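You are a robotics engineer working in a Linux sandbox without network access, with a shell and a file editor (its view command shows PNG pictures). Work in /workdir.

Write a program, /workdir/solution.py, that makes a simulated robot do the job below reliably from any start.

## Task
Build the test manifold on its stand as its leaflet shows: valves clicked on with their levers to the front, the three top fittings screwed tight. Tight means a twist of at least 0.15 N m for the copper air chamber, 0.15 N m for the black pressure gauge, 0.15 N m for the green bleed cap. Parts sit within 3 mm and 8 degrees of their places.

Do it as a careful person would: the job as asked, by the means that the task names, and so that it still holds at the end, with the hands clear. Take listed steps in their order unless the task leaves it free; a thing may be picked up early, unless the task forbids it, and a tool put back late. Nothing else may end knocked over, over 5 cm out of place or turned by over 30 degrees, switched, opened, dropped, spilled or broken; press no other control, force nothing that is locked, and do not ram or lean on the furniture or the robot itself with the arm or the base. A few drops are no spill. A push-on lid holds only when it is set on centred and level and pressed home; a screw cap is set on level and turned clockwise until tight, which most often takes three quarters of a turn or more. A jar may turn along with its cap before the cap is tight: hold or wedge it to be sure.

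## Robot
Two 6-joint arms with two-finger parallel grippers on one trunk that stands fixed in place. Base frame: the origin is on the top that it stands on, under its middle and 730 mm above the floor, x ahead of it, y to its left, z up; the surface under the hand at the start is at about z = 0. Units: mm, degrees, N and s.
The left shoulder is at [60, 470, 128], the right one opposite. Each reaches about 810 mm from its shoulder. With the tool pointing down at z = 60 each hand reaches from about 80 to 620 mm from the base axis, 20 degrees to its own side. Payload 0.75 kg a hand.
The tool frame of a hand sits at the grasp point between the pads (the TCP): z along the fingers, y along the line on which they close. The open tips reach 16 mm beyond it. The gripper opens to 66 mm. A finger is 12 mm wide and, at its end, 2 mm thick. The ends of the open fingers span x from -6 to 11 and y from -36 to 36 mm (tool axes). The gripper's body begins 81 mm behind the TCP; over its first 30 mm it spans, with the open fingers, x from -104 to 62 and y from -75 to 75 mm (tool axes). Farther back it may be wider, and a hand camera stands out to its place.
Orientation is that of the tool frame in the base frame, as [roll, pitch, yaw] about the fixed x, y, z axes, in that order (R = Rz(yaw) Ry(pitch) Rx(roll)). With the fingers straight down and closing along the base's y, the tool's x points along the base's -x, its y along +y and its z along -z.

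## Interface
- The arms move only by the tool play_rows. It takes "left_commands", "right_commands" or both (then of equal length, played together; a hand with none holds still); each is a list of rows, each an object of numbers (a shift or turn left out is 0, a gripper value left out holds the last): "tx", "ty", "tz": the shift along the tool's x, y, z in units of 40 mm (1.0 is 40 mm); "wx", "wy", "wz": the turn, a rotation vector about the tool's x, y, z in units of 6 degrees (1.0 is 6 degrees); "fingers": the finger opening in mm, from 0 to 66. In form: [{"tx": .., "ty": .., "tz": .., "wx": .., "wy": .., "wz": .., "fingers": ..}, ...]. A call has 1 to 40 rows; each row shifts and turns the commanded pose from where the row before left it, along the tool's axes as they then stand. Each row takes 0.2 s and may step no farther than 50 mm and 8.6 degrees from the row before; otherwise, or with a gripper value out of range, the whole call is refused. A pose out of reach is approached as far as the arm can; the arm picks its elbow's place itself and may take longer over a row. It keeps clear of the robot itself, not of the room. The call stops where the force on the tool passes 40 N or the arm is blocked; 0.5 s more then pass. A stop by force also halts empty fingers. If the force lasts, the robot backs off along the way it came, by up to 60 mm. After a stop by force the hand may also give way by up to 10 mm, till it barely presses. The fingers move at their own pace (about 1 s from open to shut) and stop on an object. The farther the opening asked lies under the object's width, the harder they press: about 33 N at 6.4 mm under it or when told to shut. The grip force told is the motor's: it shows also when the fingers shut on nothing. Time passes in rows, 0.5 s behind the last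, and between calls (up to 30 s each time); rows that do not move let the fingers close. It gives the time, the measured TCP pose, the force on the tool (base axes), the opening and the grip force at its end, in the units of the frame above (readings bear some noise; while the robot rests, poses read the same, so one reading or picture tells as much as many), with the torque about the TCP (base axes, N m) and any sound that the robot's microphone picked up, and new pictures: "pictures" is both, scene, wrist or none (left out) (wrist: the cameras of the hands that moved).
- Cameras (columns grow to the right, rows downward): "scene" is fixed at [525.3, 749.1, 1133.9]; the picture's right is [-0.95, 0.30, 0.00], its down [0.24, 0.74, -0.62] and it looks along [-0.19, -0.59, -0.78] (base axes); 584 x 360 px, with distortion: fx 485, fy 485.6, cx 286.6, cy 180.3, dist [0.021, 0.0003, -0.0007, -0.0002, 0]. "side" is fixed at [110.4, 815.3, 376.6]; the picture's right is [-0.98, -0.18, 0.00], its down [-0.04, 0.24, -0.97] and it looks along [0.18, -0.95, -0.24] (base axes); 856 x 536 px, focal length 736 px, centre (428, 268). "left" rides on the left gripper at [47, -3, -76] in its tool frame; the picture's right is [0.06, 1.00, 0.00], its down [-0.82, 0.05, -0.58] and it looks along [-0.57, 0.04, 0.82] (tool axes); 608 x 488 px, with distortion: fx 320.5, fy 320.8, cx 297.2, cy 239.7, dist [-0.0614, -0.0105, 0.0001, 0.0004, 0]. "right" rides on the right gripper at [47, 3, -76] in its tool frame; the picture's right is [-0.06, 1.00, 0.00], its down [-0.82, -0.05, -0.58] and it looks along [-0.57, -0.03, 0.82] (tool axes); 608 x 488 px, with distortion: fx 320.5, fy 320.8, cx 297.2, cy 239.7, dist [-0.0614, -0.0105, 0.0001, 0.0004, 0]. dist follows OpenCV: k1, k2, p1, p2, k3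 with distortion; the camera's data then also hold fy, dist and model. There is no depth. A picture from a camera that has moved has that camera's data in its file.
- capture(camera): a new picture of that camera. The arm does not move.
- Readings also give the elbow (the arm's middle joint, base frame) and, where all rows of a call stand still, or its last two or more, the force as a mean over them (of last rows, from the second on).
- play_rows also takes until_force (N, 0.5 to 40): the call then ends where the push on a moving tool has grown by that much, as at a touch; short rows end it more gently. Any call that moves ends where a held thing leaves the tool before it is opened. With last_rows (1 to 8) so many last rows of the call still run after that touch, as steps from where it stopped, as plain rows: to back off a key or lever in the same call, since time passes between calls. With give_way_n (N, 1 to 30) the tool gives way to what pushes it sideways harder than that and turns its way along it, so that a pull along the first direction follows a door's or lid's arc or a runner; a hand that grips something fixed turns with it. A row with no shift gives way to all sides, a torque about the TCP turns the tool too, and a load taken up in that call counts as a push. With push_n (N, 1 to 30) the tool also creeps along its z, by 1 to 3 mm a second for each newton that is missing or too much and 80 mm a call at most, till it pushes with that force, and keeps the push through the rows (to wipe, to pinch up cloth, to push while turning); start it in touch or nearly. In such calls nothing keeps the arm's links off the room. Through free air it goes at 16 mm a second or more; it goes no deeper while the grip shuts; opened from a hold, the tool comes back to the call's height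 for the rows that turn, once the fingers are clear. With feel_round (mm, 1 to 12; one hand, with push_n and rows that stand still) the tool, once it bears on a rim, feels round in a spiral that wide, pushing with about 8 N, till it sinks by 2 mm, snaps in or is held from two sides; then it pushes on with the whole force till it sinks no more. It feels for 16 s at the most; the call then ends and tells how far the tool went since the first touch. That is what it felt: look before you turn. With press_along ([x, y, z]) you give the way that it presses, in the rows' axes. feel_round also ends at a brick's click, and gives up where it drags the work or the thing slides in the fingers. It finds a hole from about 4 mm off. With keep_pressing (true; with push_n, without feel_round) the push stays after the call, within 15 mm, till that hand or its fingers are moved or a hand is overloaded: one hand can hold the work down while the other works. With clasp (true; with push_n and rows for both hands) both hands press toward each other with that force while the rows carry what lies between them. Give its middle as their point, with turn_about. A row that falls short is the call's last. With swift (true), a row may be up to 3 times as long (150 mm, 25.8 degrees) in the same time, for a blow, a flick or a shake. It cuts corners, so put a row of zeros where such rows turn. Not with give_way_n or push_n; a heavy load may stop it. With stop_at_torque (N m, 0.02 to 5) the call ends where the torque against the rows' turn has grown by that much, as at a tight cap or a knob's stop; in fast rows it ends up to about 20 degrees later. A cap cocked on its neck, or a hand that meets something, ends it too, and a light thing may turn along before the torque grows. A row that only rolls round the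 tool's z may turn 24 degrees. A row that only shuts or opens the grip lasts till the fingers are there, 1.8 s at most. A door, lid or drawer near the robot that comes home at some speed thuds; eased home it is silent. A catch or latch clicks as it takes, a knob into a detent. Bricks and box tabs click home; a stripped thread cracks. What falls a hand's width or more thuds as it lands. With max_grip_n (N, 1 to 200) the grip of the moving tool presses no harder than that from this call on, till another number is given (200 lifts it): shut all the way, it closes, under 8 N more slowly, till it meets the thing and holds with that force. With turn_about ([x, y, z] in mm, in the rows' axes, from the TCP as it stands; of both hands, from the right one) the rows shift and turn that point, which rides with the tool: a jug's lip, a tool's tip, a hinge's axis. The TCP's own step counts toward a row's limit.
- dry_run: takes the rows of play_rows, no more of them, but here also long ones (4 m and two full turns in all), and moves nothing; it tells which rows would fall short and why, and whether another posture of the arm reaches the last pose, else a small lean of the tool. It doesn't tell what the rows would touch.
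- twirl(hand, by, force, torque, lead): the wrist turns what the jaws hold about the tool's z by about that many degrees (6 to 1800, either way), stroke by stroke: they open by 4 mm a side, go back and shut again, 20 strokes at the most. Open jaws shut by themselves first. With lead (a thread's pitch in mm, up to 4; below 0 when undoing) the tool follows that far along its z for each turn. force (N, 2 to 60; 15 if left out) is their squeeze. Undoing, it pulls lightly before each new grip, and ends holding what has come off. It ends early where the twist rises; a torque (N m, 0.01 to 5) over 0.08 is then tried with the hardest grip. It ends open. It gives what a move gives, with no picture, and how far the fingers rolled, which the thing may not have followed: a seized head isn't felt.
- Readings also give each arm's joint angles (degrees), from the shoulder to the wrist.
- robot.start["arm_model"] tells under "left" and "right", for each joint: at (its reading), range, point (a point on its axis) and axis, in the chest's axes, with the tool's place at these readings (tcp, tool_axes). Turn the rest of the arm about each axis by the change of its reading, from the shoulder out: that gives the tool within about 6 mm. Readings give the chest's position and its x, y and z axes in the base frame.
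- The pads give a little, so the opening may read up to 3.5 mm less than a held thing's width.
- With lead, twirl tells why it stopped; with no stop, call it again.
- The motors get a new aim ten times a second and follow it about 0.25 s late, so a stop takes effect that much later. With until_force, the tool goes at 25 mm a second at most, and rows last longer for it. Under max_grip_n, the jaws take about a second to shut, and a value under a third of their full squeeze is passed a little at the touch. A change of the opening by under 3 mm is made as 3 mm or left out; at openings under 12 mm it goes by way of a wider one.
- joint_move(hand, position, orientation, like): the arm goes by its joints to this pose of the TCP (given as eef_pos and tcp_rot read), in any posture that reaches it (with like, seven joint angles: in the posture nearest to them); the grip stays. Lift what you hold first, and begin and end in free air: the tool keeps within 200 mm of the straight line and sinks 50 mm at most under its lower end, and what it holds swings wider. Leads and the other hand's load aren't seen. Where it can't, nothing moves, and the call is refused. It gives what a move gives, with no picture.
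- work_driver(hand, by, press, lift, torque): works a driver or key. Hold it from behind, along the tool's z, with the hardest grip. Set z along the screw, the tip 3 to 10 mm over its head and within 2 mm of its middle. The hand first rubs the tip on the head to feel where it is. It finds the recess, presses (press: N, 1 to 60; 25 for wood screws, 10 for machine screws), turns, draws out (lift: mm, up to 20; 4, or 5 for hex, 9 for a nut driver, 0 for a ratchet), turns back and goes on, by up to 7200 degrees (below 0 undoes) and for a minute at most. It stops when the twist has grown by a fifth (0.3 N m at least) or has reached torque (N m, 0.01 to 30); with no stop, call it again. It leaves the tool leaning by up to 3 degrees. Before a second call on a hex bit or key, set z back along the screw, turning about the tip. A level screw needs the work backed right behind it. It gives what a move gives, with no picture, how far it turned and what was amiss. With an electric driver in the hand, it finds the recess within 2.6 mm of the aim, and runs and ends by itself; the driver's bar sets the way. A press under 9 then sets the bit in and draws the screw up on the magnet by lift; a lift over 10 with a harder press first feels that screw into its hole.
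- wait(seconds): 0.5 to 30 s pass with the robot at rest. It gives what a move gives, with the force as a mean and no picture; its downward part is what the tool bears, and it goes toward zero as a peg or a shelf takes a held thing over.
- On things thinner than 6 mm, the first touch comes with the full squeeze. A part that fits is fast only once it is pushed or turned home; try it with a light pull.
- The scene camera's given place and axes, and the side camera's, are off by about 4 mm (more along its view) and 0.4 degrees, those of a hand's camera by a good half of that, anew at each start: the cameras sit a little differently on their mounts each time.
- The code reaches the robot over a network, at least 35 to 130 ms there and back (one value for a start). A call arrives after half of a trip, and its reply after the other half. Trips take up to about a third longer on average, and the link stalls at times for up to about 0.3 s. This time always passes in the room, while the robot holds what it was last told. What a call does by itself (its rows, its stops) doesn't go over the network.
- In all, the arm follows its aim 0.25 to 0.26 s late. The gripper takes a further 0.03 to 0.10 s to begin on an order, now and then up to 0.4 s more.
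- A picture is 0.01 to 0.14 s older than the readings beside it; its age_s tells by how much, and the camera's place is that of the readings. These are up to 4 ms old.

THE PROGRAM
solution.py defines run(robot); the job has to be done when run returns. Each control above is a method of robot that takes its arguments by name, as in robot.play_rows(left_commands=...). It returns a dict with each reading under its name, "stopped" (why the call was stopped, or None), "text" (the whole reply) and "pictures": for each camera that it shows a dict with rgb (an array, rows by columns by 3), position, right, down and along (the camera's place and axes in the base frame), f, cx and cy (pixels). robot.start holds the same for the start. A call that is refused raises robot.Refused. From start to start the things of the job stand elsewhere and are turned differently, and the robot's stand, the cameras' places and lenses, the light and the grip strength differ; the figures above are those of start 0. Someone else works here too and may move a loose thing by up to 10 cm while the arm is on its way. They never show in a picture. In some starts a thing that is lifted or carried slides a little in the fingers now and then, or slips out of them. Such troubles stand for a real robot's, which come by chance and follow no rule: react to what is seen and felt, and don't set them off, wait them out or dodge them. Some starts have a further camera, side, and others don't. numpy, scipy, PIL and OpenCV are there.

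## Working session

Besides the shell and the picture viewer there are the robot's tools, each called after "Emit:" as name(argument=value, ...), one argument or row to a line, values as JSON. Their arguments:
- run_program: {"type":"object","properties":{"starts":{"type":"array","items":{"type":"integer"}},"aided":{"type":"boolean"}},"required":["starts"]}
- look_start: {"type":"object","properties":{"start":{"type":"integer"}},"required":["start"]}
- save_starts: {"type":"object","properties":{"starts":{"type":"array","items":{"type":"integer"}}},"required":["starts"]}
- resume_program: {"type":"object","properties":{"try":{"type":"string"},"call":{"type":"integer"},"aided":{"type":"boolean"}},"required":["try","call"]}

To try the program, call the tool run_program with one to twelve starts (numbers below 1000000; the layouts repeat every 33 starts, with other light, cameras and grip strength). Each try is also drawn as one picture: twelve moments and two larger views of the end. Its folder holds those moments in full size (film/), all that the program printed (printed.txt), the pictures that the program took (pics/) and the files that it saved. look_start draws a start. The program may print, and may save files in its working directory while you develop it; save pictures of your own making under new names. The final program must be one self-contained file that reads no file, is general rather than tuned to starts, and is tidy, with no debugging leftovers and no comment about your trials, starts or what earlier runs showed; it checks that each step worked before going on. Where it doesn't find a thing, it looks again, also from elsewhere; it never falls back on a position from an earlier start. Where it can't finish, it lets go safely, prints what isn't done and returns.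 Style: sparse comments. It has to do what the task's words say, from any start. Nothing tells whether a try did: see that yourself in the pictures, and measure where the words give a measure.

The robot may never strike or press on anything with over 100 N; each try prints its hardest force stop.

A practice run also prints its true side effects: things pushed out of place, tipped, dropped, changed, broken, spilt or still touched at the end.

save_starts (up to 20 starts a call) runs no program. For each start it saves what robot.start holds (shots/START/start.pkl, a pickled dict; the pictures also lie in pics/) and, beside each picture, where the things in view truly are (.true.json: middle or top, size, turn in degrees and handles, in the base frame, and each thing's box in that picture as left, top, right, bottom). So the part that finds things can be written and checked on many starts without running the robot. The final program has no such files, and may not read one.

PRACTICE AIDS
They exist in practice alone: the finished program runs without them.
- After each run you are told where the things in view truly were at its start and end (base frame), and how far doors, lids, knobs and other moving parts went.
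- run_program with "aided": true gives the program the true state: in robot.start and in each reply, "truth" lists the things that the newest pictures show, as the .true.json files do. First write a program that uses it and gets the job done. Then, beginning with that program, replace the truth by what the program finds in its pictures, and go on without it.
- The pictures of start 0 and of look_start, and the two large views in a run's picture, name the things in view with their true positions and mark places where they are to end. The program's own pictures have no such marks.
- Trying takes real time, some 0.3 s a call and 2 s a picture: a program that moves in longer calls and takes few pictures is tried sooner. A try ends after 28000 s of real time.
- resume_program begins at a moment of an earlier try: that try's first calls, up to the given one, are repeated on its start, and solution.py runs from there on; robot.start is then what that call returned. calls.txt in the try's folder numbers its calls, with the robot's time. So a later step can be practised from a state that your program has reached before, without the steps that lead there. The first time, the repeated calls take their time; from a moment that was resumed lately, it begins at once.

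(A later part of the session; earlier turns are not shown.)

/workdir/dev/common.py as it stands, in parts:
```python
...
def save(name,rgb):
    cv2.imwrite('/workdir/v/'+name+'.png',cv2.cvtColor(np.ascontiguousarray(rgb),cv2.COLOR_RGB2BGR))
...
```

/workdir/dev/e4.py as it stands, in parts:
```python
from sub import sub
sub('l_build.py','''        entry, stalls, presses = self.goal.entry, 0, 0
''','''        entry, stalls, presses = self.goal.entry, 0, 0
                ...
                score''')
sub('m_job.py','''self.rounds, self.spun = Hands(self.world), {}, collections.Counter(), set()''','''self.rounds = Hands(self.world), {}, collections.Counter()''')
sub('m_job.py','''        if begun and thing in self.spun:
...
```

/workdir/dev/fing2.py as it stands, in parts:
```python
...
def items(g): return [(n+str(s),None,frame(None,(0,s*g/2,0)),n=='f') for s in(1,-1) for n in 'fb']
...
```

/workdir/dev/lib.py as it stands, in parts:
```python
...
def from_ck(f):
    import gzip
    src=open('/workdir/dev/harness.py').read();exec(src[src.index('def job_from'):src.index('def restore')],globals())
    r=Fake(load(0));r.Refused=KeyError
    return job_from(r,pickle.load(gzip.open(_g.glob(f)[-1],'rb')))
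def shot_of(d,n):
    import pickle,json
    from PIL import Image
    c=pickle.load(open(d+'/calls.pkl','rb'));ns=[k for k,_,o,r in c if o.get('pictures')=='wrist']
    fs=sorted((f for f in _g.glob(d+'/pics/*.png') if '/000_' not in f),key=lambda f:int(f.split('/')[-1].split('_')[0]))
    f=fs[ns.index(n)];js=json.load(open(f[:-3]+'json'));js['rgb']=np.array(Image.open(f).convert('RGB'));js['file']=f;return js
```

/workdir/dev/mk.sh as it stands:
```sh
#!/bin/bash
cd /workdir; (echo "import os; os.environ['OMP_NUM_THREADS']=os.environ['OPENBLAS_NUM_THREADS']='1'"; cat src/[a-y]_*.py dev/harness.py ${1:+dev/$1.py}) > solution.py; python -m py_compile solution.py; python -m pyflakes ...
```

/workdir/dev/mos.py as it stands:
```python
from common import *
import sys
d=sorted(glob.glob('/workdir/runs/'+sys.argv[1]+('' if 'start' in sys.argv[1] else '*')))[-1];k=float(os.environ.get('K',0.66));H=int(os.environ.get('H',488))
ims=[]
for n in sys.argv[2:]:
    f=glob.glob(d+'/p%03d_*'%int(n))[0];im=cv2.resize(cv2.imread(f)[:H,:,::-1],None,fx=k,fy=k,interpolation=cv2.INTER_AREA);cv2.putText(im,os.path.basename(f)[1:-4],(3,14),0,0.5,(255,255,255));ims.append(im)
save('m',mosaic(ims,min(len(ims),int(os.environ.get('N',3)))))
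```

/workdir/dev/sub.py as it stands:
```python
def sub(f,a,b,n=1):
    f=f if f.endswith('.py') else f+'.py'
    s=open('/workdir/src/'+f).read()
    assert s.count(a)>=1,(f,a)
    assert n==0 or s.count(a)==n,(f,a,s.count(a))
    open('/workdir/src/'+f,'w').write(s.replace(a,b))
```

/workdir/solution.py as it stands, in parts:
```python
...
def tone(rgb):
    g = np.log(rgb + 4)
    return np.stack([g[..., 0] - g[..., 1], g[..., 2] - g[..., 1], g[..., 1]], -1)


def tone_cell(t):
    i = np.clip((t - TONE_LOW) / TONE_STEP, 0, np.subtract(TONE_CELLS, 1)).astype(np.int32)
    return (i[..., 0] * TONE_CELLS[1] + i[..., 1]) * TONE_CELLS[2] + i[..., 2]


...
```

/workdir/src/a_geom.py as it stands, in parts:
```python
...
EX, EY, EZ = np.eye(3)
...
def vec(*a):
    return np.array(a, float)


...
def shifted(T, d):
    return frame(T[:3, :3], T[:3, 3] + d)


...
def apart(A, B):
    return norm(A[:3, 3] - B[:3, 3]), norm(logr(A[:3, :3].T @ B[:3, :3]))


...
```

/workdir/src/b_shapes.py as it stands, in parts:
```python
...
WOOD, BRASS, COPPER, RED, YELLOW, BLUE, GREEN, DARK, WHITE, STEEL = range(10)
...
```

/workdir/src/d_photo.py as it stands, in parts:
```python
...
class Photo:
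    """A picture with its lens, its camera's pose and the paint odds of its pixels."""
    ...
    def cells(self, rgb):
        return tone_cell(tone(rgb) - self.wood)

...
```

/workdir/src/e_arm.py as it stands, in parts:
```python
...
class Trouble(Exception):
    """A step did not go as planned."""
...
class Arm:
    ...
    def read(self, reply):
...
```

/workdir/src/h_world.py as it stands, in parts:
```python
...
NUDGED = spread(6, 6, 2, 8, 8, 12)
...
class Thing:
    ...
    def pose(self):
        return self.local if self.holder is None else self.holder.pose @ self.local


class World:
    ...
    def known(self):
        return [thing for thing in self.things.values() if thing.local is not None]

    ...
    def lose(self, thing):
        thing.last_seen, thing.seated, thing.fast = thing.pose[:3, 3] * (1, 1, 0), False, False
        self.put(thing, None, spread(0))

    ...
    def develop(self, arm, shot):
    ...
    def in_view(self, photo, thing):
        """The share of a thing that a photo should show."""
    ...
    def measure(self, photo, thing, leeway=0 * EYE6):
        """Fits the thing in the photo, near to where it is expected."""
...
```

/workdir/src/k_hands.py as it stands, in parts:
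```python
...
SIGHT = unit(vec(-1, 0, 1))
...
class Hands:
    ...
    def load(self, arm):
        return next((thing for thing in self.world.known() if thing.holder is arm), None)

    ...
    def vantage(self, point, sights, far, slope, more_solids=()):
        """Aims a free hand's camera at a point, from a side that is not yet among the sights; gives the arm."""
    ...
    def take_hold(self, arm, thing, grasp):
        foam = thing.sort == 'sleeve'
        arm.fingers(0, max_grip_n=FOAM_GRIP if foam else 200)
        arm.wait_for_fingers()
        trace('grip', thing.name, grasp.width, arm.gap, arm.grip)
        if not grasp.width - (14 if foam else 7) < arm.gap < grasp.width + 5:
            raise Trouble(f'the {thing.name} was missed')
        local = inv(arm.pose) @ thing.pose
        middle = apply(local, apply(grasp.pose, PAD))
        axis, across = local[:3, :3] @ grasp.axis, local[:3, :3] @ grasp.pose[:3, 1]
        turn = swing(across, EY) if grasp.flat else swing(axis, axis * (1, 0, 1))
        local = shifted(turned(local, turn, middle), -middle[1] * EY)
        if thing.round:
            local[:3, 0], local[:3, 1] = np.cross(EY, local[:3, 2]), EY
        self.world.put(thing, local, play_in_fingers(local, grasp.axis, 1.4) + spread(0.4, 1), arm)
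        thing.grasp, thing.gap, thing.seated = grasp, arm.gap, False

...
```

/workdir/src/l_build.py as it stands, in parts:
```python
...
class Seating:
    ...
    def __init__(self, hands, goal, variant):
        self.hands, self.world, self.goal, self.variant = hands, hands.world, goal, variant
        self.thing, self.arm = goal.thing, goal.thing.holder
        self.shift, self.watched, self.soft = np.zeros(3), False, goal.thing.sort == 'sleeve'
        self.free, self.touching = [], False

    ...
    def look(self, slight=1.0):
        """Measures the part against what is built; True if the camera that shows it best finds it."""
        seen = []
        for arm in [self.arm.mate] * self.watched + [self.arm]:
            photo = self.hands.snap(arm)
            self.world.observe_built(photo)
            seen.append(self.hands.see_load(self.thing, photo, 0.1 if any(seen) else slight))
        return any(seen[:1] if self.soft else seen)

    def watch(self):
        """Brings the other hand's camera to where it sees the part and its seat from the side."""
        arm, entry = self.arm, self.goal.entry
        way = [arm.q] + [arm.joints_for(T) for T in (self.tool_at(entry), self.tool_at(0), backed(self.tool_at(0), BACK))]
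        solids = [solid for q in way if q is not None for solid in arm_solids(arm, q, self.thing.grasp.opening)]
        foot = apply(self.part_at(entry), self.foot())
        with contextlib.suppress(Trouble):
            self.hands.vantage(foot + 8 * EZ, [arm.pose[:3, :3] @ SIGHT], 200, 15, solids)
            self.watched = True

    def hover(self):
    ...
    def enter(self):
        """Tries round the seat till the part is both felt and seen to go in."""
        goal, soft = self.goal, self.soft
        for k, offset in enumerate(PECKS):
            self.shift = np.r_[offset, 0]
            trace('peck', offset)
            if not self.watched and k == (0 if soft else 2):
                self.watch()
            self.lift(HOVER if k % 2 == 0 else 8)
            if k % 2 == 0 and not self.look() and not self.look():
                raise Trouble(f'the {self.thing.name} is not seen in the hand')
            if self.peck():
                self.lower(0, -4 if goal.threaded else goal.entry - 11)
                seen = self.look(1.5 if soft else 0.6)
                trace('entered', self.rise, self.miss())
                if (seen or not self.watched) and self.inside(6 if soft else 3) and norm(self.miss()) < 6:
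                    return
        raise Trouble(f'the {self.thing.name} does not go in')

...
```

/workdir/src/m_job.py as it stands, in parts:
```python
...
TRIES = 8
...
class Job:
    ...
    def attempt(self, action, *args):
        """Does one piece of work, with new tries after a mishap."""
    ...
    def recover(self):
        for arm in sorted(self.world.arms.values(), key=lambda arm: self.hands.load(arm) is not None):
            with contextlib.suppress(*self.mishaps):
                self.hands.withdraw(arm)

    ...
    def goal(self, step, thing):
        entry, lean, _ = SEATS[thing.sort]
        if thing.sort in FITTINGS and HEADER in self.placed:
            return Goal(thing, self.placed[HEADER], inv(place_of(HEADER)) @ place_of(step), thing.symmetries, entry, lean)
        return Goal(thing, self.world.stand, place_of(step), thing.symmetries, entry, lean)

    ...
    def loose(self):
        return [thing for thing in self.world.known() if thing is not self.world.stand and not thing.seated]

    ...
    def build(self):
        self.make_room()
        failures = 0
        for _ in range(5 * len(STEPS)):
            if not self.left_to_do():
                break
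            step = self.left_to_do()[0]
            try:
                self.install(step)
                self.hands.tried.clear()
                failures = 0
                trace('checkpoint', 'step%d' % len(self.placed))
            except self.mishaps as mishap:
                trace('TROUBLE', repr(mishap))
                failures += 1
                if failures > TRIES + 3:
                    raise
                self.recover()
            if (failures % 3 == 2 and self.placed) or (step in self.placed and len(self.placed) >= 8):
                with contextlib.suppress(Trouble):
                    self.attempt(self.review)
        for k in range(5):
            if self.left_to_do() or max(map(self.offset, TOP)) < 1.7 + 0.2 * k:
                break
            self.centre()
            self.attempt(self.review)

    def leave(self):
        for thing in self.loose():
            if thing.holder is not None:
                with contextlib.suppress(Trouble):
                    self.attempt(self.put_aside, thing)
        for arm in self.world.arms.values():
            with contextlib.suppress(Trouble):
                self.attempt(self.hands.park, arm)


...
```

```bash
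cd /workdir/dev; H=400 K=0.8 N=3 python mos.py 033_start45 71 72 73; cp ../v/m.png ../v/m1.png; H=400 K=0.8 N=3 python mos.py 033_start46 69 70 78; python - <<'E'
import cv2,numpy as np
a=cv2.imread('/workdir/v/m1.png');b=cv2.imread('/workdir/v/m.png')
w=b.shape[1];a=cv2.copyMakeBorder(a,0,0,0,max(0,w-a.shape[1]),0)[:,:w]
cv2.imwrite('/workdir/v/m.png',np.vstack([a,b]))
E
cat ../src/d_photo.py; sed -n 1,70p ../src/g_fit.py
```

```text
# ---------------------------------------------------------------- pictures

class Photo:
    """A picture with its lens, its camera's pose and the paint odds of its pixels."""

    def __init__(self, shot, pose=None, level=None):
        soft = cv2.GaussianBlur(np.asarray(shot['rgb'], np.float32), (0, 0), 0.7)
        self.soft = (soft * 256).astype(np.uint16)
        self.size = vec(*soft.shape[1::-1])
        self.f = vec(shot['f'], shot.get('fy', shot['f']))
        self.centre = vec(shot['cx'], shot['cy'])
        self.dist = np.asarray(shot.get('dist', np.zeros(5)), float)
        axes = np.linalg.svd(np.array([shot['right'], shot['down'], shot['along']], float).T)
        self.told = frame(axes[0] @ axes[2], shot['position'])
        self.pose = self.told if pose is None else pose
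        self.wood = wood_tone(soft, level)
        self.map = self.cells(cv2.resize(soft, None, fx=0.5, fy=0.5, interpolation=cv2.INTER_AREA))
        self.screens = []

    def to_pixels(self, P):
        xy = P[..., :2] / np.maximum(P[..., 2:], 1.0)
        r2 = np.minimum((xy * xy).sum(-1, keepdims=True), 2.5)
        return xy * (1 + self.dist[0] * r2 + self.dist[1] * r2 * r2) * self.f + self.centre

    def project(self, X):
        return self.to_pixels(apply(inv(self.pose), X))

    def to_rays(self, uv):
        bent = (np.asarray(uv, float) - self.centre) / self.f
        xy = bent
        for _ in range(7):
            r2 = np.minimum((xy * xy).sum(-1, keepdims=True), 2.5)
            xy = bent / (1 + self.dist[0] * r2 + self.dist[1] * r2 * r2)
        return unit(np.concatenate([xy, np.ones_like(xy[..., :1])], -1))

    def within(self, uv, margin=2):
        return ((uv > margin) & (uv < self.size - 1 - margin)).all(-1)

    def colours(self, uv):
        uv = uv.astype(np.float32)
        return cv2.remap(self.soft, uv[..., 0], uv[..., 1], cv2.INTER_LINEAR, borderMode=cv2.BORDER_REPLICATE) / 256

    def cells(self, rgb):
        return tone_cell(tone(rgb) - self.wood)

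    def cells_at(self, P, cells=None):
        """The tone cells at points given in camera axes; BLANK where nothing is to be seen."""
        uv = self.to_pixels(P)
        i = np.clip((uv + 0.5) / 2, 0, self.size / 2 - 1).astype(np.int32)
        found = (self.left if cells is None else cells)[i[..., 1], i[..., 0]]
        return np.where(self.within(uv, 0) & (P[..., 2] > 25), found, BLANK)

    def blank_out(self, shape, T, cells):
        """Hides what a shape covers from later searches."""
        M = inv(self.pose) @ T
        for piece in shape.pieces:
            P = apply(M, piece)
            if (P[:, 2] > 5).sum() > 2:
                hull = cv2.convexHull(np.clip(self.to_pixels(P[P[:, 2] > 5]) / 2, -2000, 2000).astype(np.int32))
                cv2.fillConvexPoly(cells, hull, BLANK)

    def cast(self, scene, rays):
        """As Shape.cast, over (shape, pose) pairs and in camera axes; also gives the pair's index."""
        n = len(rays)
        best, paint, face, owner = np.full(n, np.inf), np.full(n, OPEN), np.full(n, -1), np.full(n, -1)
        for k, (shape, T) in enumerate(scene):
            view = inv(T) @ self.pose
            to = apply(inv(view), shape.middle)
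            near = np.flatnonzero((rays @ to) * np.abs(rays @ to) > to @ to - shape.radius ** 2) \
                if norm(to) > shape.radius else np.arange(n)
            if len(near):
                t, p, f = shape.cast(view[:3, 3], rays[near] @ view[:3, :3].T)
                met = t < best[near]
                i = near[met]
                best[i], paint[i], face[i], owner[i] = t[met], p[met], f[met] + 1000 * k, k
        return best, paint, face, owner

    def contour(self, scene, k):
        """The visible edge points of scene[k], with their normals and the paints on both sides."""
        shape, T = scene[k]
        M = inv(self.pose) @ T
        X, steps = shape.outline(inv(M)[:3, 3])
        P = apply(M, X)
        uv = self.to_pixels(P)
        run = self.to_pixels(P + 0.01 * steps @ M[:3, :3].T) - uv
        i = np.flatnonzero((P[:, 2] > 25) & self.within(uv, 3) & (np.abs(run).sum(1) > 0.002))
        far = np.linalg.norm(P[i], axis=1)
        i = i[self.cast(scene, P[i] / far[:, None])[0] > far - 0.4]
        normal = unit(run[i])[:, ::-1] * [1, -1]
        reach, paint, face, owner = (a.reshape(2, -1) for a in self.cast(
            scene, self.to_rays(np.concatenate([uv[i] - 0.9 * normal, uv[i] + 0.9 * normal]))))
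        behind = reach > np.linalg.norm(P[i], axis=1) + 3
        paint = np.where((paint == HIDDEN) & behind, OPEN, paint)
        own = (owner == k).any(0) & (face[0] != face[1]) & (paint != HIDDEN).all(0)
        i = i[own]
        return {'index': i, 'X': X[i], 'uv': uv[i], 'normal': normal[own], 'paint': paint[:, own],
                'weight': np.minimum(1.0, np.linalg.norm(run[i], axis=1) * 100 / 4)}

    def match(self, c, reach):
        """Finds each contour point's edge along its normal: adds 'offset' (pixels) and 'trust'."""
        n, half = len(c['uv']), int(reach) + 4
        if not n:
            return dict(c, offset=np.zeros(0), trust=np.zeros(0))
        t, rows = np.arange(-half, half + 1), np.arange(n)
        line = c['uv'][:, None] + t[None, :, None] * c['normal'][:, None]
        along = 0.8 * c['normal'][:, None, ::-1] * [1, -1]
        rgb = (self.colours(line + along) + self.colours(line - along)) / 2
        cell = self.cells(rgb)
        pa, pb = (ODDS[cell, p[:, None]] for p in c['paint'])
        pa, pb = (np.where(p[:, None] == OPEN, 1 - y, x) for p, x, y in zip(c['paint'], (pa, pb), (pb, pa)))

        def mean3(x, start):
            return sum(x[:, start + j:len(t) - 7 + start + j] for j in range(3)) / 3

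        step = np.maximum(mean3(pa, 0) + mean3(pa, 1) - 2 * mean3(pa, 4), 0) / 2 * 0.5 \
            + np.maximum(mean3(pb, 4) + mean3(pb, 5) - 2 * mean3(pb, 1), 0) / 2 * 0.5
        flat = np.log(rgb + 12)
        slope = np.diff(flat, axis=1)
        grey = slope.mean(2, keepdims=True)
        sharp = np.sqrt((grey[..., 0] ** 2 + 4 * ((slope - grey) ** 2).sum(2)))[:, 3:-3]
        plain = (c['paint'][0] == c['paint'][1]) | (c['paint'] == HOLE).any(0)
        step = np.where(plain[:, None], 0.35, step)
        mid = t[3:-4] + 0.5
        score = step * sharp / (sharp + 0.1) * np.exp(-0.35 * (mid / reach) ** 2)
        best = score.argmax(1) + 3
        jump = rgb[rows, best + 3] + rgb[rows, best + 2] - rgb[rows, best - 1] - rgb[rows, best - 2]
        rate = (np.diff(rgb, axis=1) * unit(jump)[:, None]).sum(2)
        peak = best - 1 + np.stack([rate[rows, best + j] for j in (-1, 0, 1)]).argmax(0)
        low, top, high = (rate[rows, peak + j] for j in (-1, 0, 1))
        fine = np.clip(0.5 * (high - low) / np.maximum(2 * top - low - high, 1e-3), -0.5, 0.5)
        trust = np.clip((score.max(1) - 0.1) / 0.3, 0, 1) * np.where(plain, 1.0 * (reach < 4.5), 1.0)
        return dict(c, offset=t[peak] + 0.5 + fine, trust=trust, plain=plain)

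    def gradient(self, X, normal):
        """Pixels moved along each normal per mm that the points X move."""
        P = apply(inv(self.pose), X)
        uv = self.to_pixels(P)
        g = [((self.to_pixels(P + 0.05 * e) - uv) * normal).sum(1) / 0.05 for e in np.eye(3)]
        return np.stack(g, 1) @ self.pose[:3, :3].T, uv


# ---------------------------------------------------------------- fitting shapes to pictures

RNG = np.random.default_rng(1)


def moved(T, twist):
    """T shifted, and turned about its own origin, by one twist or by each of many."""
    twist = np.asarray(twist, float)
    out = np.tile(T, twist.shape[:-1] + (1, 1))
    out[..., :3, :3] = Rotation.from_rotvec(twist[..., 3:], degrees=True).as_matrix() @ T[:3, :3]
    out[..., :3, 3] += twist[..., :3]
    return out


def twist_from(A, B):
    return np.r_[B[:3, 3] - A[:3, 3], logr(B[:3, :3] @ A[:3, :3].T)]


def spread(*sigmas):
    return np.diag(np.repeat(np.square(sigmas, dtype=float), 6 // len(sigmas)))


def draws(cov, n):
    return RNG.standard_normal((n, 6)) @ np.linalg.cholesky(cov + 1e-6 * np.eye(6)).T


def evidence(kind, photos, poses):
    return sum(np.array(kind.evidence(photo, poses)) for photo in photos)


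def polish(kind, photos, T, cov, scales=(1, 0.7, 0.5, 0.35, 0.25)):
    """Moves a pose at random towards the best match of paints."""
    for scale in scales:
        twists = np.vstack([np.zeros(6), draws(cov * scale ** 2, 90)])
        best = np.argsort(-evidence(kind, photos, moved(T, twists))[0])
        options = moved(T, [twists[best[0]], twists[best[:4]].mean(0), twists[best[:12]].mean(0)])
        scores = evidence(kind, photos, options)[0]
        T = options[scores.argmax()]
    return T, scores.max()


class Fit:
    """A shape's pose fitted to the edges in pictures, and how sharply and how well they fix it."""

    def __init__(self, shape, photos, start, mean, cov, reaches, others=()):
        prior, T = np.linalg.inv(cov + 1e-4 * np.eye(6)), start
        for reach in reaches:
            self.info, self.pull, self.agreed, self.points = np.zeros((6, 6)), np.zeros(6), 0.0, 0.0
            for photo in photos:
                self.add(photo, [(shape, T)] + photo.screens + list(others), reach)
            step = np.linalg.solve(self.info + prior, self.pull + prior @ twist_from(T, mean))
            T, self.pull = moved(T, step), self.pull - self.info @ step
        self.pose, self.share = T, self.agreed / max(self.points, 1.0)
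        error = twist_from(mean, T)
        self.surprise = math.sqrt(error @ prior @ error)

    def worth(self):
        return self.agreed * self.share / (1 + self.surprise / 40)

    def add(self, photo, scene, reach):
        T = scene[0][1]
        c = photo.match(photo.contour(scene, 0), reach)
        if len(c['X']) < 3:
            return
        X = apply(T, c['X'])
        G = photo.gradient(X, c['normal'])[0]
        J = np.hstack([G, np.radians(np.cross(X - T[:3, 3], G))])
        grain = np.maximum(0.8, 0.35 * np.linalg.norm(G, axis=1))
        scale = np.maximum(grain, reach / 2.5)
```

View /workdir/v/m.png

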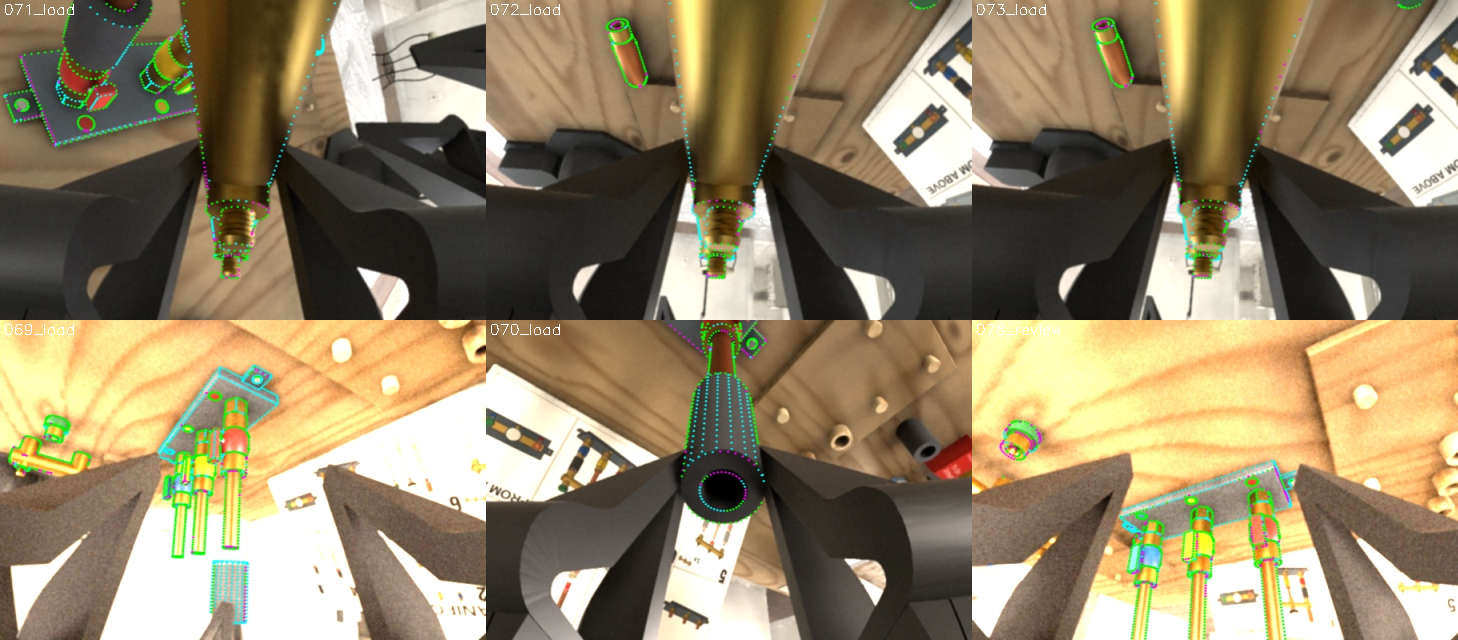

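```bash
cd /workdir/dev; cat ../src/c_paint.py; sed -n 70,84p ../src/g_fit.py; export OMP_NUM_THREADS=1; cat > t20.py <<'E'
from lib import *
import pickle,gzip
d='/workdir/runs/033_start46'
st=pickle.load(gzip.open(_g.glob(d+'/ck_survey*')[0])) if 0 else None
import glob
st=pickle.load(gzip.open(glob.glob(d+'/ck_survey*')[0]));print(st['wood'])
ims=[]
from PIL import Image
ims.append(np.array(Image.open(d+'/pics/000_left.png').convert('RGB')))
ims.append(np.array(Image.open(d+'/pics/000_right.png').convert('RGB')))
for n in (420,):
    s=shot_of(d,n);ims.append(s['rgb']);print(s['file'],Photo(s).wood,Photo(s,level=st['wood']['left']).wood)
Image.fromarray(np.hstack(ims)).resize((1368,366)).save('/workdir/v/m.png')
E
python t20.py
```

```text
# ---------------------------------------------------------------- paints

WOOD_TONE = vec(0.19, -0.32, 4.5)
TONE_LOW, TONE_STEP, TONE_CELLS = vec(-1.2, -1.7, -2.5), vec(0.025, 0.03, 0.25), (104, 96, 16)
# paint, share, mean and spread of (log r/g, log b/g, log g) against the bare top, and the r-b correlation
TONES = [
    (WOOD, 7.0, 0.0, -0.01, -0.05, 0.035, 0.045, 0.35, -0.4),
    (WOOD, 0.7, 0.05, -0.07, -0.7, 0.04, 0.07, 0.4, -0.4),
    (BRASS, 1.0, 0.06, -0.48, 0.0, 0.04, 0.09, 0.35, -0.4),
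    (BRASS, 0.35, 0.15, -0.65, -0.6, 0.07, 0.2, 0.35, -0.6),
    (BRASS, 0.15, -0.01, -0.29, 0.6, 0.055, 0.1, 0.35, -0.7),
    (COPPER, 0.55, 0.34, -0.25, -0.3, 0.05, 0.07, 0.35, -0.5),
    (COPPER, 0.35, 0.46, -0.46, -0.7, 0.055, 0.12, 0.35, -0.5),
    (COPPER, 0.1, 0.18, -0.08, 0.3, 0.12, 0.08, 0.36, -0.8),
    (RED, 1.0, 0.92, 0.13, -0.75, 0.15, 0.08, 0.4, -0.5),
    (YELLOW, 1.0, 0.0, -0.95, 0.4, 0.035, 0.22, 0.35, -0.4),
    (BLUE, 1.0, -0.7, 0.78, -0.25, 0.12, 0.07, 0.4, -0.65),
    (GREEN, 1.0, -0.76, -0.17, -0.05, 0.11, 0.07, 0.4, 0.5),
    (DARK, 1.6, -0.17, 0.29, -0.75, 0.035, 0.045, 0.35, -0.2),
    (DARK, 0.4, -0.11, 0.21, -1.2, 0.055, 0.07, 0.4, -0.4),
    (WHITE, 1.5, -0.16, 0.24, 0.6, 0.04, 0.045, 0.3, -0.2),
    (STEEL, 1.5, -0.255, 0.335, -0.4, 0.033, 0.04, 0.3, -0.2),
]


def tone(rgb):
    g = np.log(rgb + 4)
    return np.stack([g[..., 0] - g[..., 1], g[..., 2] - g[..., 1], g[..., 1]], -1)


def tone_cell(t):
    i = np.clip((t - TONE_LOW) / TONE_STEP, 0, np.subtract(TONE_CELLS, 1)).astype(np.int32)
    return (i[..., 0] * TONE_CELLS[1] + i[..., 1]) * TONE_CELLS[2] + i[..., 2]


def wood_tone(rgb, known=None):
    """The tone of the bare top in a picture. Once a camera's hue is known, only the brightness is sought."""
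    t = tone(rgb[::6, ::6]).reshape(-1, 3)
    first = mode = WOOD_TONE if known is None else known
    for width in (0.1, 0.07, 0.05, 0.04) if known is None else (0.03, 0.03):
        w = np.exp(-0.5 * (((t - mode) / [width, 1.3 * width, 0.6]) ** 2).sum(1))
        mode = (w @ t + 30 * first) / (w.sum() + 30)
        if known is not None:
            mode[:2] = known[:2]
    return mode


def paint_odds():
    t = TONE_LOW + (np.indices(TONE_CELLS).reshape(3, -1).T + 0.5) * TONE_STEP
    odds = np.zeros((len(t), HIDDEN + 1), np.float32)
    for paint, share, *row in TONES:
        d, rho = (t - row[:3]) / row[3:6], row[6]
        m = (d[:, 0] ** 2 - 2 * rho * d[:, 0] * d[:, 1] + d[:, 1] ** 2) / (1 - rho * rho) + d[:, 2] ** 2
        odds[:, paint] += share * (1 + m / 8) ** -5.5 / (np.prod(row[3:6]) * math.sqrt(1 - rho * rho))
    return odds / (odds.sum(1, keepdims=True) + 0.02)


def paint_evidence():
    """For each tone cell: how well it goes with a paint, then how badly with the air beside that paint."""
    shares = np.bincount([row[0] for row in TONES], [row[1] for row in TONES], HIDDEN + 1)
    inside = np.clip(np.log((ODDS + 1e-4) * shares.sum() / np.maximum(shares, 1e-3)) / 2, -1, 1) * (shares > 0)
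    return np.pad(np.hstack([inside, -ODDS]), ((0, 1), (0, 0))).astype(np.float32)


ODDS = paint_odds()
EVIDENCE, BLANK = paint_evidence(), len(ODDS)

        scale = np.maximum(grain, reach / 2.5)
        w = c['weight'] * c['trust'] * np.where(c['plain'], 0.3, 1) / (1 + (c['offset'] / scale) ** 2) ** 2 / scale ** 2
        self.info += J.T @ (J * w[:, None])
        self.pull += J.T @ (w * c['offset'])
        counted = c['weight'] * np.where(c['plain'], 0.4 * (c['paint'] == HOLE).any(0), 1)
        self.agreed += counted @ ((np.abs(c['offset']) < 1.6 * grain) & (c['trust'] > 0.3))
        self.points += counted.sum()


def seeds(kind, photos, places, count):
    """The places at which the kind's own paints show best."""
    total, seen = np.zeros((2, len(places)))
    around = sphere_points(12) * np.ptp(kind.shape.cloud, axis=0).min() * 0.42
    for photo in photos:
        cells = photo.cells_at(apply(inv(photo.pose), places[:, None] + around))
{'left': array([ 0.2 , -0.25,  3.86]), 'right': array([ 0.24, -0.37,  4.06])}
/workdir/runs/033_start46/pics/467_left.png [ 0.14 -0.18  4.48] [ 0.2  -0.25  3.58]
```

View /workdir/v/m.png

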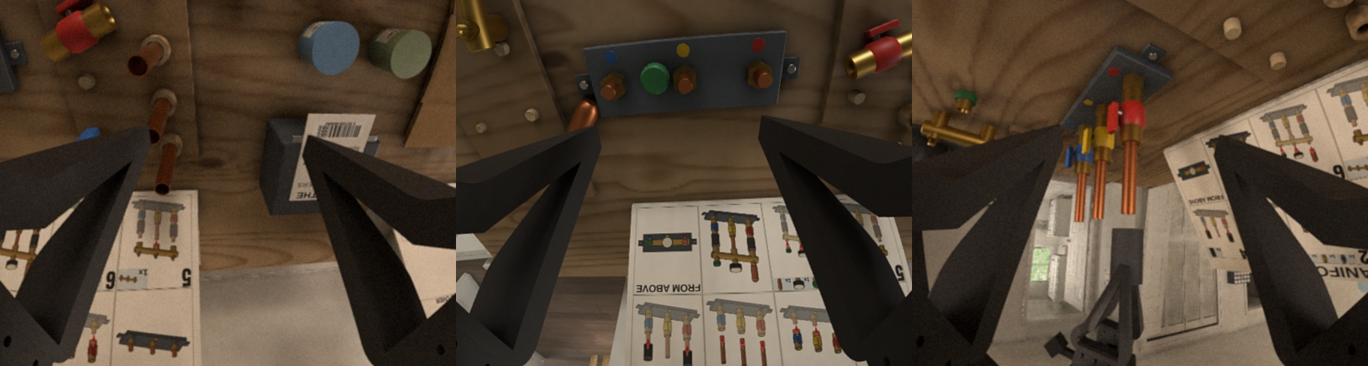

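```bash
cd /workdir; f(){ grep -B$3 -A1 "call $2 \[" runs/033_start$1/log.txt | cut -c1-190; echo ---; }; f 37 590 7; f 37 611 7; f 35 413 6; f 42 285 5; f 36 45 3; f 36 237 3; f 43 150 3; python - <<'E'
import pickle
for s,n in ((36,45),(36,237),(43,150)):
    c=pickle.load(open(f'/workdir/runs/033_start{s}/calls.pkl','rb'))
    for x in c[n-4:n]:
        side=[k for k in x[2] if 'commands' in k][0].split('_')[0];r=x[3]
        print(s,x[0],side,len(x[2][side+'_commands']),r[side+'_eef_pos'],r[side+'_tcp_rot'],r[side+'_ft_force'],r[side+'_joint angles'],r[side+'_finger_gap'])
E
```

```text
  pick chamber 3.64 right (13.1, 16, -75, 0)
  photo 96 sight call 581 blue 1.00/32/1.6 chamber 0.91/85/0.8
  grip chamber 26.2 25.6 33.0
  photo 97 load call 588 chamber 0.85/84/0.9
    vs chamber [-0.3  0.   2.1] 
  onward 3.13 (13.1, -6, -105, 0) [-6.08 -0.27 19.71] [ 0.97  0.   -0.25]
  reply right 1261.7 stopped in row 6 (right hand): the held thing left the tool; the commanded pose is now the measured one
TROUBLE Trouble('the chamber slipped out') call 590 ['install', 'set_on', 'fetch', 'hand_over', 'go', 'check']
checkpoint trouble 590 1263.2 real 1920 cpu 116
---
  pick chamber 3.65 right (13.1, 16, 90, 0)
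  photo 101 sight call 600 stand 0.85/91/0.5 red 0.95/54/0.9 chamber 0.93/99/1.0
  grip chamber 26.2 25.8 32.8
  photo 102 load call 609 chamber 0.89/98/0.7
    vs chamber [-0.9 -0.1  1.6] 
  onward 3.42 (13.1, -6, -120, 0) [ 8.24 -0.18 13.96] [-1. -0.  0.]
  reply right 1317.2 heard: thud | stopped in row 12 (right hand): the held thing left the tool; the commanded pose is now the measured one
TROUBLE Trouble('the chamber slipped out') call 611 ['install', 'set_on', 'fetch', 'hand_over', 'go', 'check']
checkpoint trouble 611 1318.7 real 1970 cpu 123
---
  photo 65 sight call 403 sleeve2 0.89/72/0.5
  grip sleeve 2 33.6 27.6 3.8
  photo 66 load call 410 sleeve2 0.82/75/1.6
    vs sleeve 2 [ 2.5 -0.1 -1.6] 
  onward 1.55 (16.8, -15, 165, 0) [-2.6  -0.27 25.2 ] [ 0.25  0.01 -0.97]
  reply left 788.5 heard: thud | stopped in row 30 (left hand): the held thing left the tool; the commanded pose is now the measured one
TROUBLE Trouble('the sleeve 2 slipped out') call 413 ['install', 'set_on', 'fetch', 'hand_over', 'go', 'check']
checkpoint trouble 413 791.2 real 1182 cpu 89
---
    vs pipe 3 [ 1.5 -0.2  0.6] 
  photo 45 load call 282 pipe3* 0.71/82/1.4
    vs pipe 3 [ 2.2 -2.6  2.4] 
  onward 0.16 None [ -3.05  -0.23 -39.69] [-0.24  0.01  0.97]
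  reply right 537.7 heard: thud | stopped in row 13 (right hand): the held thing left the tool; the commanded pose is now the measured one
TROUBLE Trouble('the pipe 3 slipped out') call 285 ['install', 'set_on', 'hover', 'go', 'check']
checkpoint trouble 285 539.1 real 895 cpu 96
---
  spot chamber [ 176.  -292.    13.5] 99.65
  pick chamber 0.61 right (13.1, -6, -90, 0)
  photo 1 sight call 39 sleeve1 0.98/56/0.8 sleeve2 1.00/54/1.1 blue 0.94/94/0.2 chamber 0.98/26/0.8 sleeve1 0.95/32/0.6 red 0.86/119/0.5 chamber 0.79/121/2.0
TROUBLE Trouble('the right hand met something') call 45 ['put_aside', 'fetch', 'take', 'settle']
checkpoint trouble 45 116.6 real 383 cpu 56
---
checkpoint step3 230 473.8 real 789 cpu 70
  pick pipe 1 1.03 right (7.6, 33, -30, 0)
  photo 34 sight call 232 pipe1 0.86/76/1.0
TROUBLE Trouble('the right hand met something') call 237 ['install', 'set_on', 'fetch', 'take', 'settle']
checkpoint trouble 237 491.8 real 804 cpu 71
---
  spot blue [176. -52.  35.] 82.93
  pick blue 0.13 left (13.3, 25, -15, 0, 14)
  photo 21 sight call 145 blue 0.92/131/1.2
TROUBLE Trouble('the left hand met something') call 150 ['install', 'set_on', 'prepare', 'put_aside', 'fetch', 'take', 'settle']
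checkpoint trouble 150 318.7 real 663 cpu 88
---
36 42 right 9 [522.1, -131.8, 25.4] [176.3, -0.1, -130.3] [2.2, 1.0, 0.3] [35.0, 54.0, 0.0, 41.9, 3.5, 85.1, -15.2] 38.1
36 43 right 8 [522.6, -130.2, 20.9] [176.3, -0.3, -129.9] [2.9, 0.9, 0.1] [35.1, 55.0, 0.0, 41.0, 3.5, 85.3, -15.3] 38.1
36 44 right 11 [521.0, -131.2, 22.9] [176.3, -0.6, -129.9] [-1.3, -1.7, -0.3] [35.1, 54.6, 0.0, 41.4, 3.4, 85.6, -15.3] 38.1
36 45 right 12 [522.3, -129.3, 26.9] [176.3, 0.0, -130.3] [-0.1, 0.7, 0.2] [35.1, 54.4, 0.0, 41.0, 3.6, 85.6, -15.0] 38.1
36 234 right 7 [378.6, 105.4, 104.2] [178.9, 29.6, -118.3] [-1.0, -2.3, 0.2] [60.5, 46.8, 0.0, 45.5, 1.9, 58.2, -2.0] 27.3
36 235 right 9 [379.0, 106.7, 102.9] [179.1, 29.6, -117.9] [1.8, 4.1, 2.0] [60.5, 47.3, 0.0, 44.7, 1.9, 58.5, -2.4] 27.3
36 236 right 9 [378.6, 104.4, 102.7] [179.1, 29.1, -118.4] [-1.5, -0.8, -0.3] [60.6, 47.0, 0.0, 45.3, 1.7, 58.7, -1.8] 27.3
36 237 right 9 [378.8, 105.6, 107.7] [179.2, 29.8, -117.9] [-1.3, -1.2, -0.2] [60.6, 46.7, 0.0, 45.0, 1.8, 58.6, -2.3] 27.3
43 147 left 11 [492.2, 87.4, 81.7] [179.7, 16.8, -148.2] [-1.2, 0.0, -0.7] [47.2, 48.7, 0.0, 43.0, -16.6, 85.6, 79.8] 38.5
43 148 left 11 [492.7, 88.3, 87.9] [-179.8, 17.0, -147.7] [-3.8, 5.4, -0.7] [47.1, 48.1, 0.0, 42.9, -16.6, 85.9, 80.0] 38.5
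43 149 left 11 [493.0, 88.8, 82.3] [179.7, 16.8, -148.1] [-1.4, 0.5, -0.1] [47.0, 48.5, 0.0, 43.2, -16.6, 85.5, 79.8] 38.5
43 150 left 11 [489.6, 88.4, 76.6] [179.3, 16.5, -148.4] [-2.2, 1.7, -0.8] [47.2, 48.3, 0.0, 44.6, -16.4, 84.8, 80.0] 38.5
```

```bash
cd /workdir/dev; export OMP_NUM_THREADS=1 OPENBLAS_NUM_THREADS=1; cp ../src/d_photo.py /tmp/d_old.py; cat > e5.py <<'E'
from sub import sub
sub('d_photo.py','''        cell = self.cells(rgb)
        pa, pb''','''        cell = self.cells_across(rgb, np.isin(c['paint'], (DARK, STEEL)).any(0))
        pa, pb''')
sub('d_photo.py','''    def cells_at(self, P, cells=None):''','''    def cells_across(self, rgb, dark):
        """The tone cells of lines across edges. A dark part in side light may be brighter than the top."""
        tones = tone(rgb) - self.wood
        darkest = np.where(tones[..., 1] > 0.15, tones[..., 2], np.inf).min(1)
        tones[..., 2] -= np.where(dark & (darkest < 1.1), np.maximum(darkest + 0.6, 0), 0)[:, None]
        return tone_cell(tones)

    def cells_at(self, P, cells=None):''')
E
python e5.py; cat > t21.py <<'E'
from lib import *
import pickle,gzip,glob,sys,collections
new=Photo.cells_across;old=lambda s,rgb,dark:s.cells(rgb)
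res=collections.defaultdict(list)
for d in sys.argv[1:]:
    d='/workdir/runs/'+d;calls=pickle.load(open(d+'/calls.pkl','rb'))
    for f in sorted(glob.glob(d+'/ck_hover*')+glob.glob(d+'/ck_step*'),key=lambda f:int(f.split('_')[-1][:-4])):
        n=int(f.split('_')[-1][:-4]);nx=[c for c in calls[n:n+12] if c[2].get('pictures')=='wrist']
        if not nx: continue
        j=from_ck(f);w=j.world;c=nx[0];side=[k for k in c[2] if 'commands' in k][0].split('_')[0]
        for a in w.arms.values(): a.read(c[3])
        ph=w.develop(w.arms[side],shot_of(d,c[0]))
        for t in w.known():
            if t.sort in('stand','sleeve','gauge') and w.in_view(ph,t)>.3:
                o=[]
                for fn in old,new:
                    Photo.cells_across=fn;fit=w.measure(ph,t);o.append(fit)
                if o[0].points<12: continue
                ghost=[]
                if t.holder is None and not t.seated and t is not w.stand:
                    keep=t.local;t.local=shifted(keep,vec(45,35,0))
                    if w.in_view(ph,t)>.3:
                        for fn in old,new:
                            Photo.cells_across=fn;ghost.append(w.measure(ph,t,NUDGED).share)
                        res['ghost '+t.sort].append(ghost+[0])
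                    t.local=keep
                res[t.sort].append((o[0].share,o[1].share,apart(o[0].pose,o[1].pose)[0]))
                if abs(o[0].share-o[1].share)>.15: print(d[-7:],c[0],t.name,'%.2f %.2f'%(o[0].share,o[1].share),'moved %.1f'%apart(o[0].pose,o[1].pose)[0])
for k,v in res.items():
    v=np.array(v);print(k,len(v),'mean',v.mean(0).round(2),'p10',np.percentile(v,10,0).round(2),'max',v.max(0).round(2))
E
(python t21.py 033_start46 033_start45 033_start33 033_start34 > /tmp/o1.txt 2>&1 &); python t21.py 033_start35 033_start36 033_start37 033_start39; sleep 5; cat /tmp/o1.txt
```

```text
start36 730 gauge 0.58 0.74 moved 0.1
stand 53 mean [0.78 0.77 0.06] p10 [0.64 0.63 0.01] max [0.97 0.95 0.61]
ghost sleeve 26 mean [0.04 0.11 0.  ] p10 [0. 0. 0.] max [0.2  0.63 0.  ]
sleeve 93 mean [0.89 0.89 0.01] p10 [0.75 0.76 0.  ] max [1.   1.   0.26]
gauge 46 mean [0.75 0.76 0.03] p10 [0.6  0.63 0.  ] max [1.   1.   0.19]
ghost gauge 26 mean [0.04 0.07 0.  ] p10 [0. 0. 0.] max [0.18 0.51 0.  ]
start46 266 sleeve 2 0.04 0.80 moved 0.9
start46 420 sleeve 2 0.00 0.34 moved 0.4
start46 432 sleeve 2 0.00 0.50 moved 0.8
start46 452 sleeve 2 0.00 0.38 moved 0.9
start46 464 sleeve 2 0.00 0.40 moved 0.4
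start46 480 sleeve 2 0.00 0.49 moved 0.6
start46 493 sleeve 2 0.00 0.31 moved 0.3
start46 505 sleeve 2 0.00 0.46 moved 0.7
start46 522 sleeve 2 0.00 0.45 moved 0.6
start46 535 sleeve 2 0.00 0.52 moved 0.6
start46 548 sleeve 2 0.00 0.59 moved 0.6
start46 564 sleeve 2 0.00 0.50 moved 0.8
stand 47 mean [0.67 0.65 0.05] p10 [0.33 0.31 0.01] max [0.9  0.88 0.96]
ghost sleeve 20 mean [0.08 0.07 0.  ] p10 [0. 0. 0.] max [0.51 0.4  0.  ]
sleeve 73 mean [0.74 0.82 0.11] p10 [0.   0.49 0.  ] max [1.   1.   0.92]
ghost gauge 22 mean [0.02 0.01 0.  ] p10 [0. 0. 0.] max [0.25 0.03 0.  ]
gauge 29 mean [0.39 0.39 0.03] p10 [0. 0. 0.] max [0.96 0.96 0.36]
```

```bash
cd /workdir/dev; export OMP_NUM_THREADS=1 OPENBLAS_NUM_THREADS=1; cat > e6.py <<'E'
from sub import sub
sub('l_build.py','''        self.shift, self.watched, self.soft = np.zeros(3), False, goal.thing.sort == 'sleeve'
''','''        self.shift, self.sights, self.soft = np.zeros(3), [], goal.thing.sort == 'sleeve'
''')
sub('l_build.py','''        """Measures the part against what is built; True if the camera that shows it best finds it."""
        seen = []
        for arm in [self.arm.mate] * self.watched + [self.arm]:''','''        """Measures the part against what is built; True if a camera that shows it well finds it."""
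        seen = []
        for arm in [self.arm.mate] * bool(self.sights) + [self.arm]:''')
sub('l_build.py','''any(seen[:1] if self.soft else seen)''','''any(seen[:1] if self.soft and len(self.sights) < 3 else seen)''')
sub('l_build.py','''        """Brings the other hand's camera to where it sees the part and its seat from the side."""''','''        """Brings the other hand's camera to where it sees the part and its seat from a new side."""''')
sub('l_build.py','''        with contextlib.suppress(Trouble):
            self.hands.vantage(foot + 8 * EZ, [arm.pose[:3, :3] @ SIGHT], 200, 15, solids)
            self.watched = True
''','''        sights = [arm.pose[:3, :3] @ SIGHT] + self.sights
        with contextlib.suppress(Trouble):
            self.hands.vantage(foot + 8 * EZ, sights, 200, 15, solids)
        self.sights = sights[1:]

    def look_well(self):
        for _ in range(4):
            if self.look():
                return
            self.watch()
        raise Trouble(f'the {self.thing.name} is not seen in the hand')
''')
sub('l_build.py','''            if not self.watched and k == (0 if soft else 2):''','''            if not self.sights and k == (0 if soft else 2):''')
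sub('l_build.py','''            if k % 2 == 0 and not self.look() and not self.look():
                raise Trouble(f'the {self.thing.name} is not seen in the hand')
''','''            if k % 2 == 0:
                self.look_well()
''')
sub('l_build.py','''                if (seen or not self.watched) and self.inside''','''                if (seen or not self.sights or k > 3) and self.inside''')
sub('k_hands.py','''        if not grasp.width - (14 if foam else 7) < arm.gap < grasp.width + 5:
            raise''','''        if not grasp.width - (14 if foam else 7) < arm.gap < grasp.width + 5:
            if arm.gap < 9 and thing.holder is None and not thing.fast:
                self.world.lose(thing)
            raise''')
sub('m_job.py','''                failures += 1
                if failures > TRIES + 3:
                    raise
                self.recover()
            if (failures % 3 == 2 and self.placed) or (step in self.placed and len(self.placed) >= 8):
                with contextlib.suppress(Trouble):
                    self.attempt(self.review)
''','''                failures += 1
                if failures > 2 * TRIES:
                    raise
                self.recover()
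            if failures % 4 == 3:
                self.empty_hands()
            if (failures % 4 == 3 and self.placed) or (step in self.placed and len(self.placed) >= 8):
                with contextlib.suppress(Trouble):
                    self.attempt(self.review)
''')
sub('m_job.py','''    def leave(self):
        for thing in self.loose():
            if thing.holder is not None:
                with contextlib.suppress(Trouble):
                    self.attempt(self.put_aside, thing)
        for arm''','''    def empty_hands(self):
        for thing in self.loose():
            if thing.holder is not None:
                with contextlib.suppress(Trouble):
                    self.attempt(self.put_aside, thing)

    def leave(self):
        self.empty_hands()
        for arm''')
E
python e6.py; grep -n watched ../src/*.py; sed -i "s/    v=np.array(v);print(k,len(v)/    v=np.array(v);print(k,len(v),'over .4:',(v>.4).sum(0)[:2]/" t21.py; (python t21.py 033_start40 033_start41 033_start42 033_start43 > /tmp/o1.txt 2>&1 &); python t21.py 033_start35 033_start36 033_start37 033_start39 | grep ghost; sleep 8; cat /tmp/o1.txt
```

```text
ghost sleeve 26 over .4: [0 2] mean [0.04 0.11 0.  ] p10 [0. 0. 0.] max [0.2  0.63 0.  ]
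ghost gauge 26 over .4: [0 1] mean [0.04 0.07 0.  ] p10 [0. 0. 0.] max [0.18 0.51 0.  ]
stand 50 over .4: [50 50] mean [0.78 0.76 0.04] p10 [0.64 0.65 0.01] max [0.91 0.91 0.29]
sleeve 103 over .4: [100 100] mean [0.87 0.88 0.01] p10 [0.63 0.68 0.  ] max [1.   1.   0.09]
ghost sleeve 28 over .4: [0 0] mean [0.04 0.06 0.  ] p10 [0. 0. 0.] max [0.2  0.27 0.  ]
gauge 40 over .4: [37 37] mean [0.78 0.78 0.03] p10 [0.62 0.6  0.  ] max [1.   1.   0.33]
ghost gauge 19 over .4: [0 0] mean [0.05 0.06 0.  ] p10 [0. 0. 0.] max [0.17 0.23 0.  ]
```

```bash
cd /workdir/dev; export OMP_NUM_THREADS=1 OPENBLAS_NUM_THREADS=1; ./mk.sh; timeout 550 python smoke.py "/workdir/runs/03?_start30/ck_survey*" 2>&1 | tail -n 3 | cut -c1-150
```

```text
onward 1.5547992245017948 (13.1, -6, 0, 0) [-8.25  0.   -6.14] [0.97 0.   0.26] 
onward 0.18509843093078387 None [2. 0. 2.] [ 0.  0. -1.] 
left [] [742]
```

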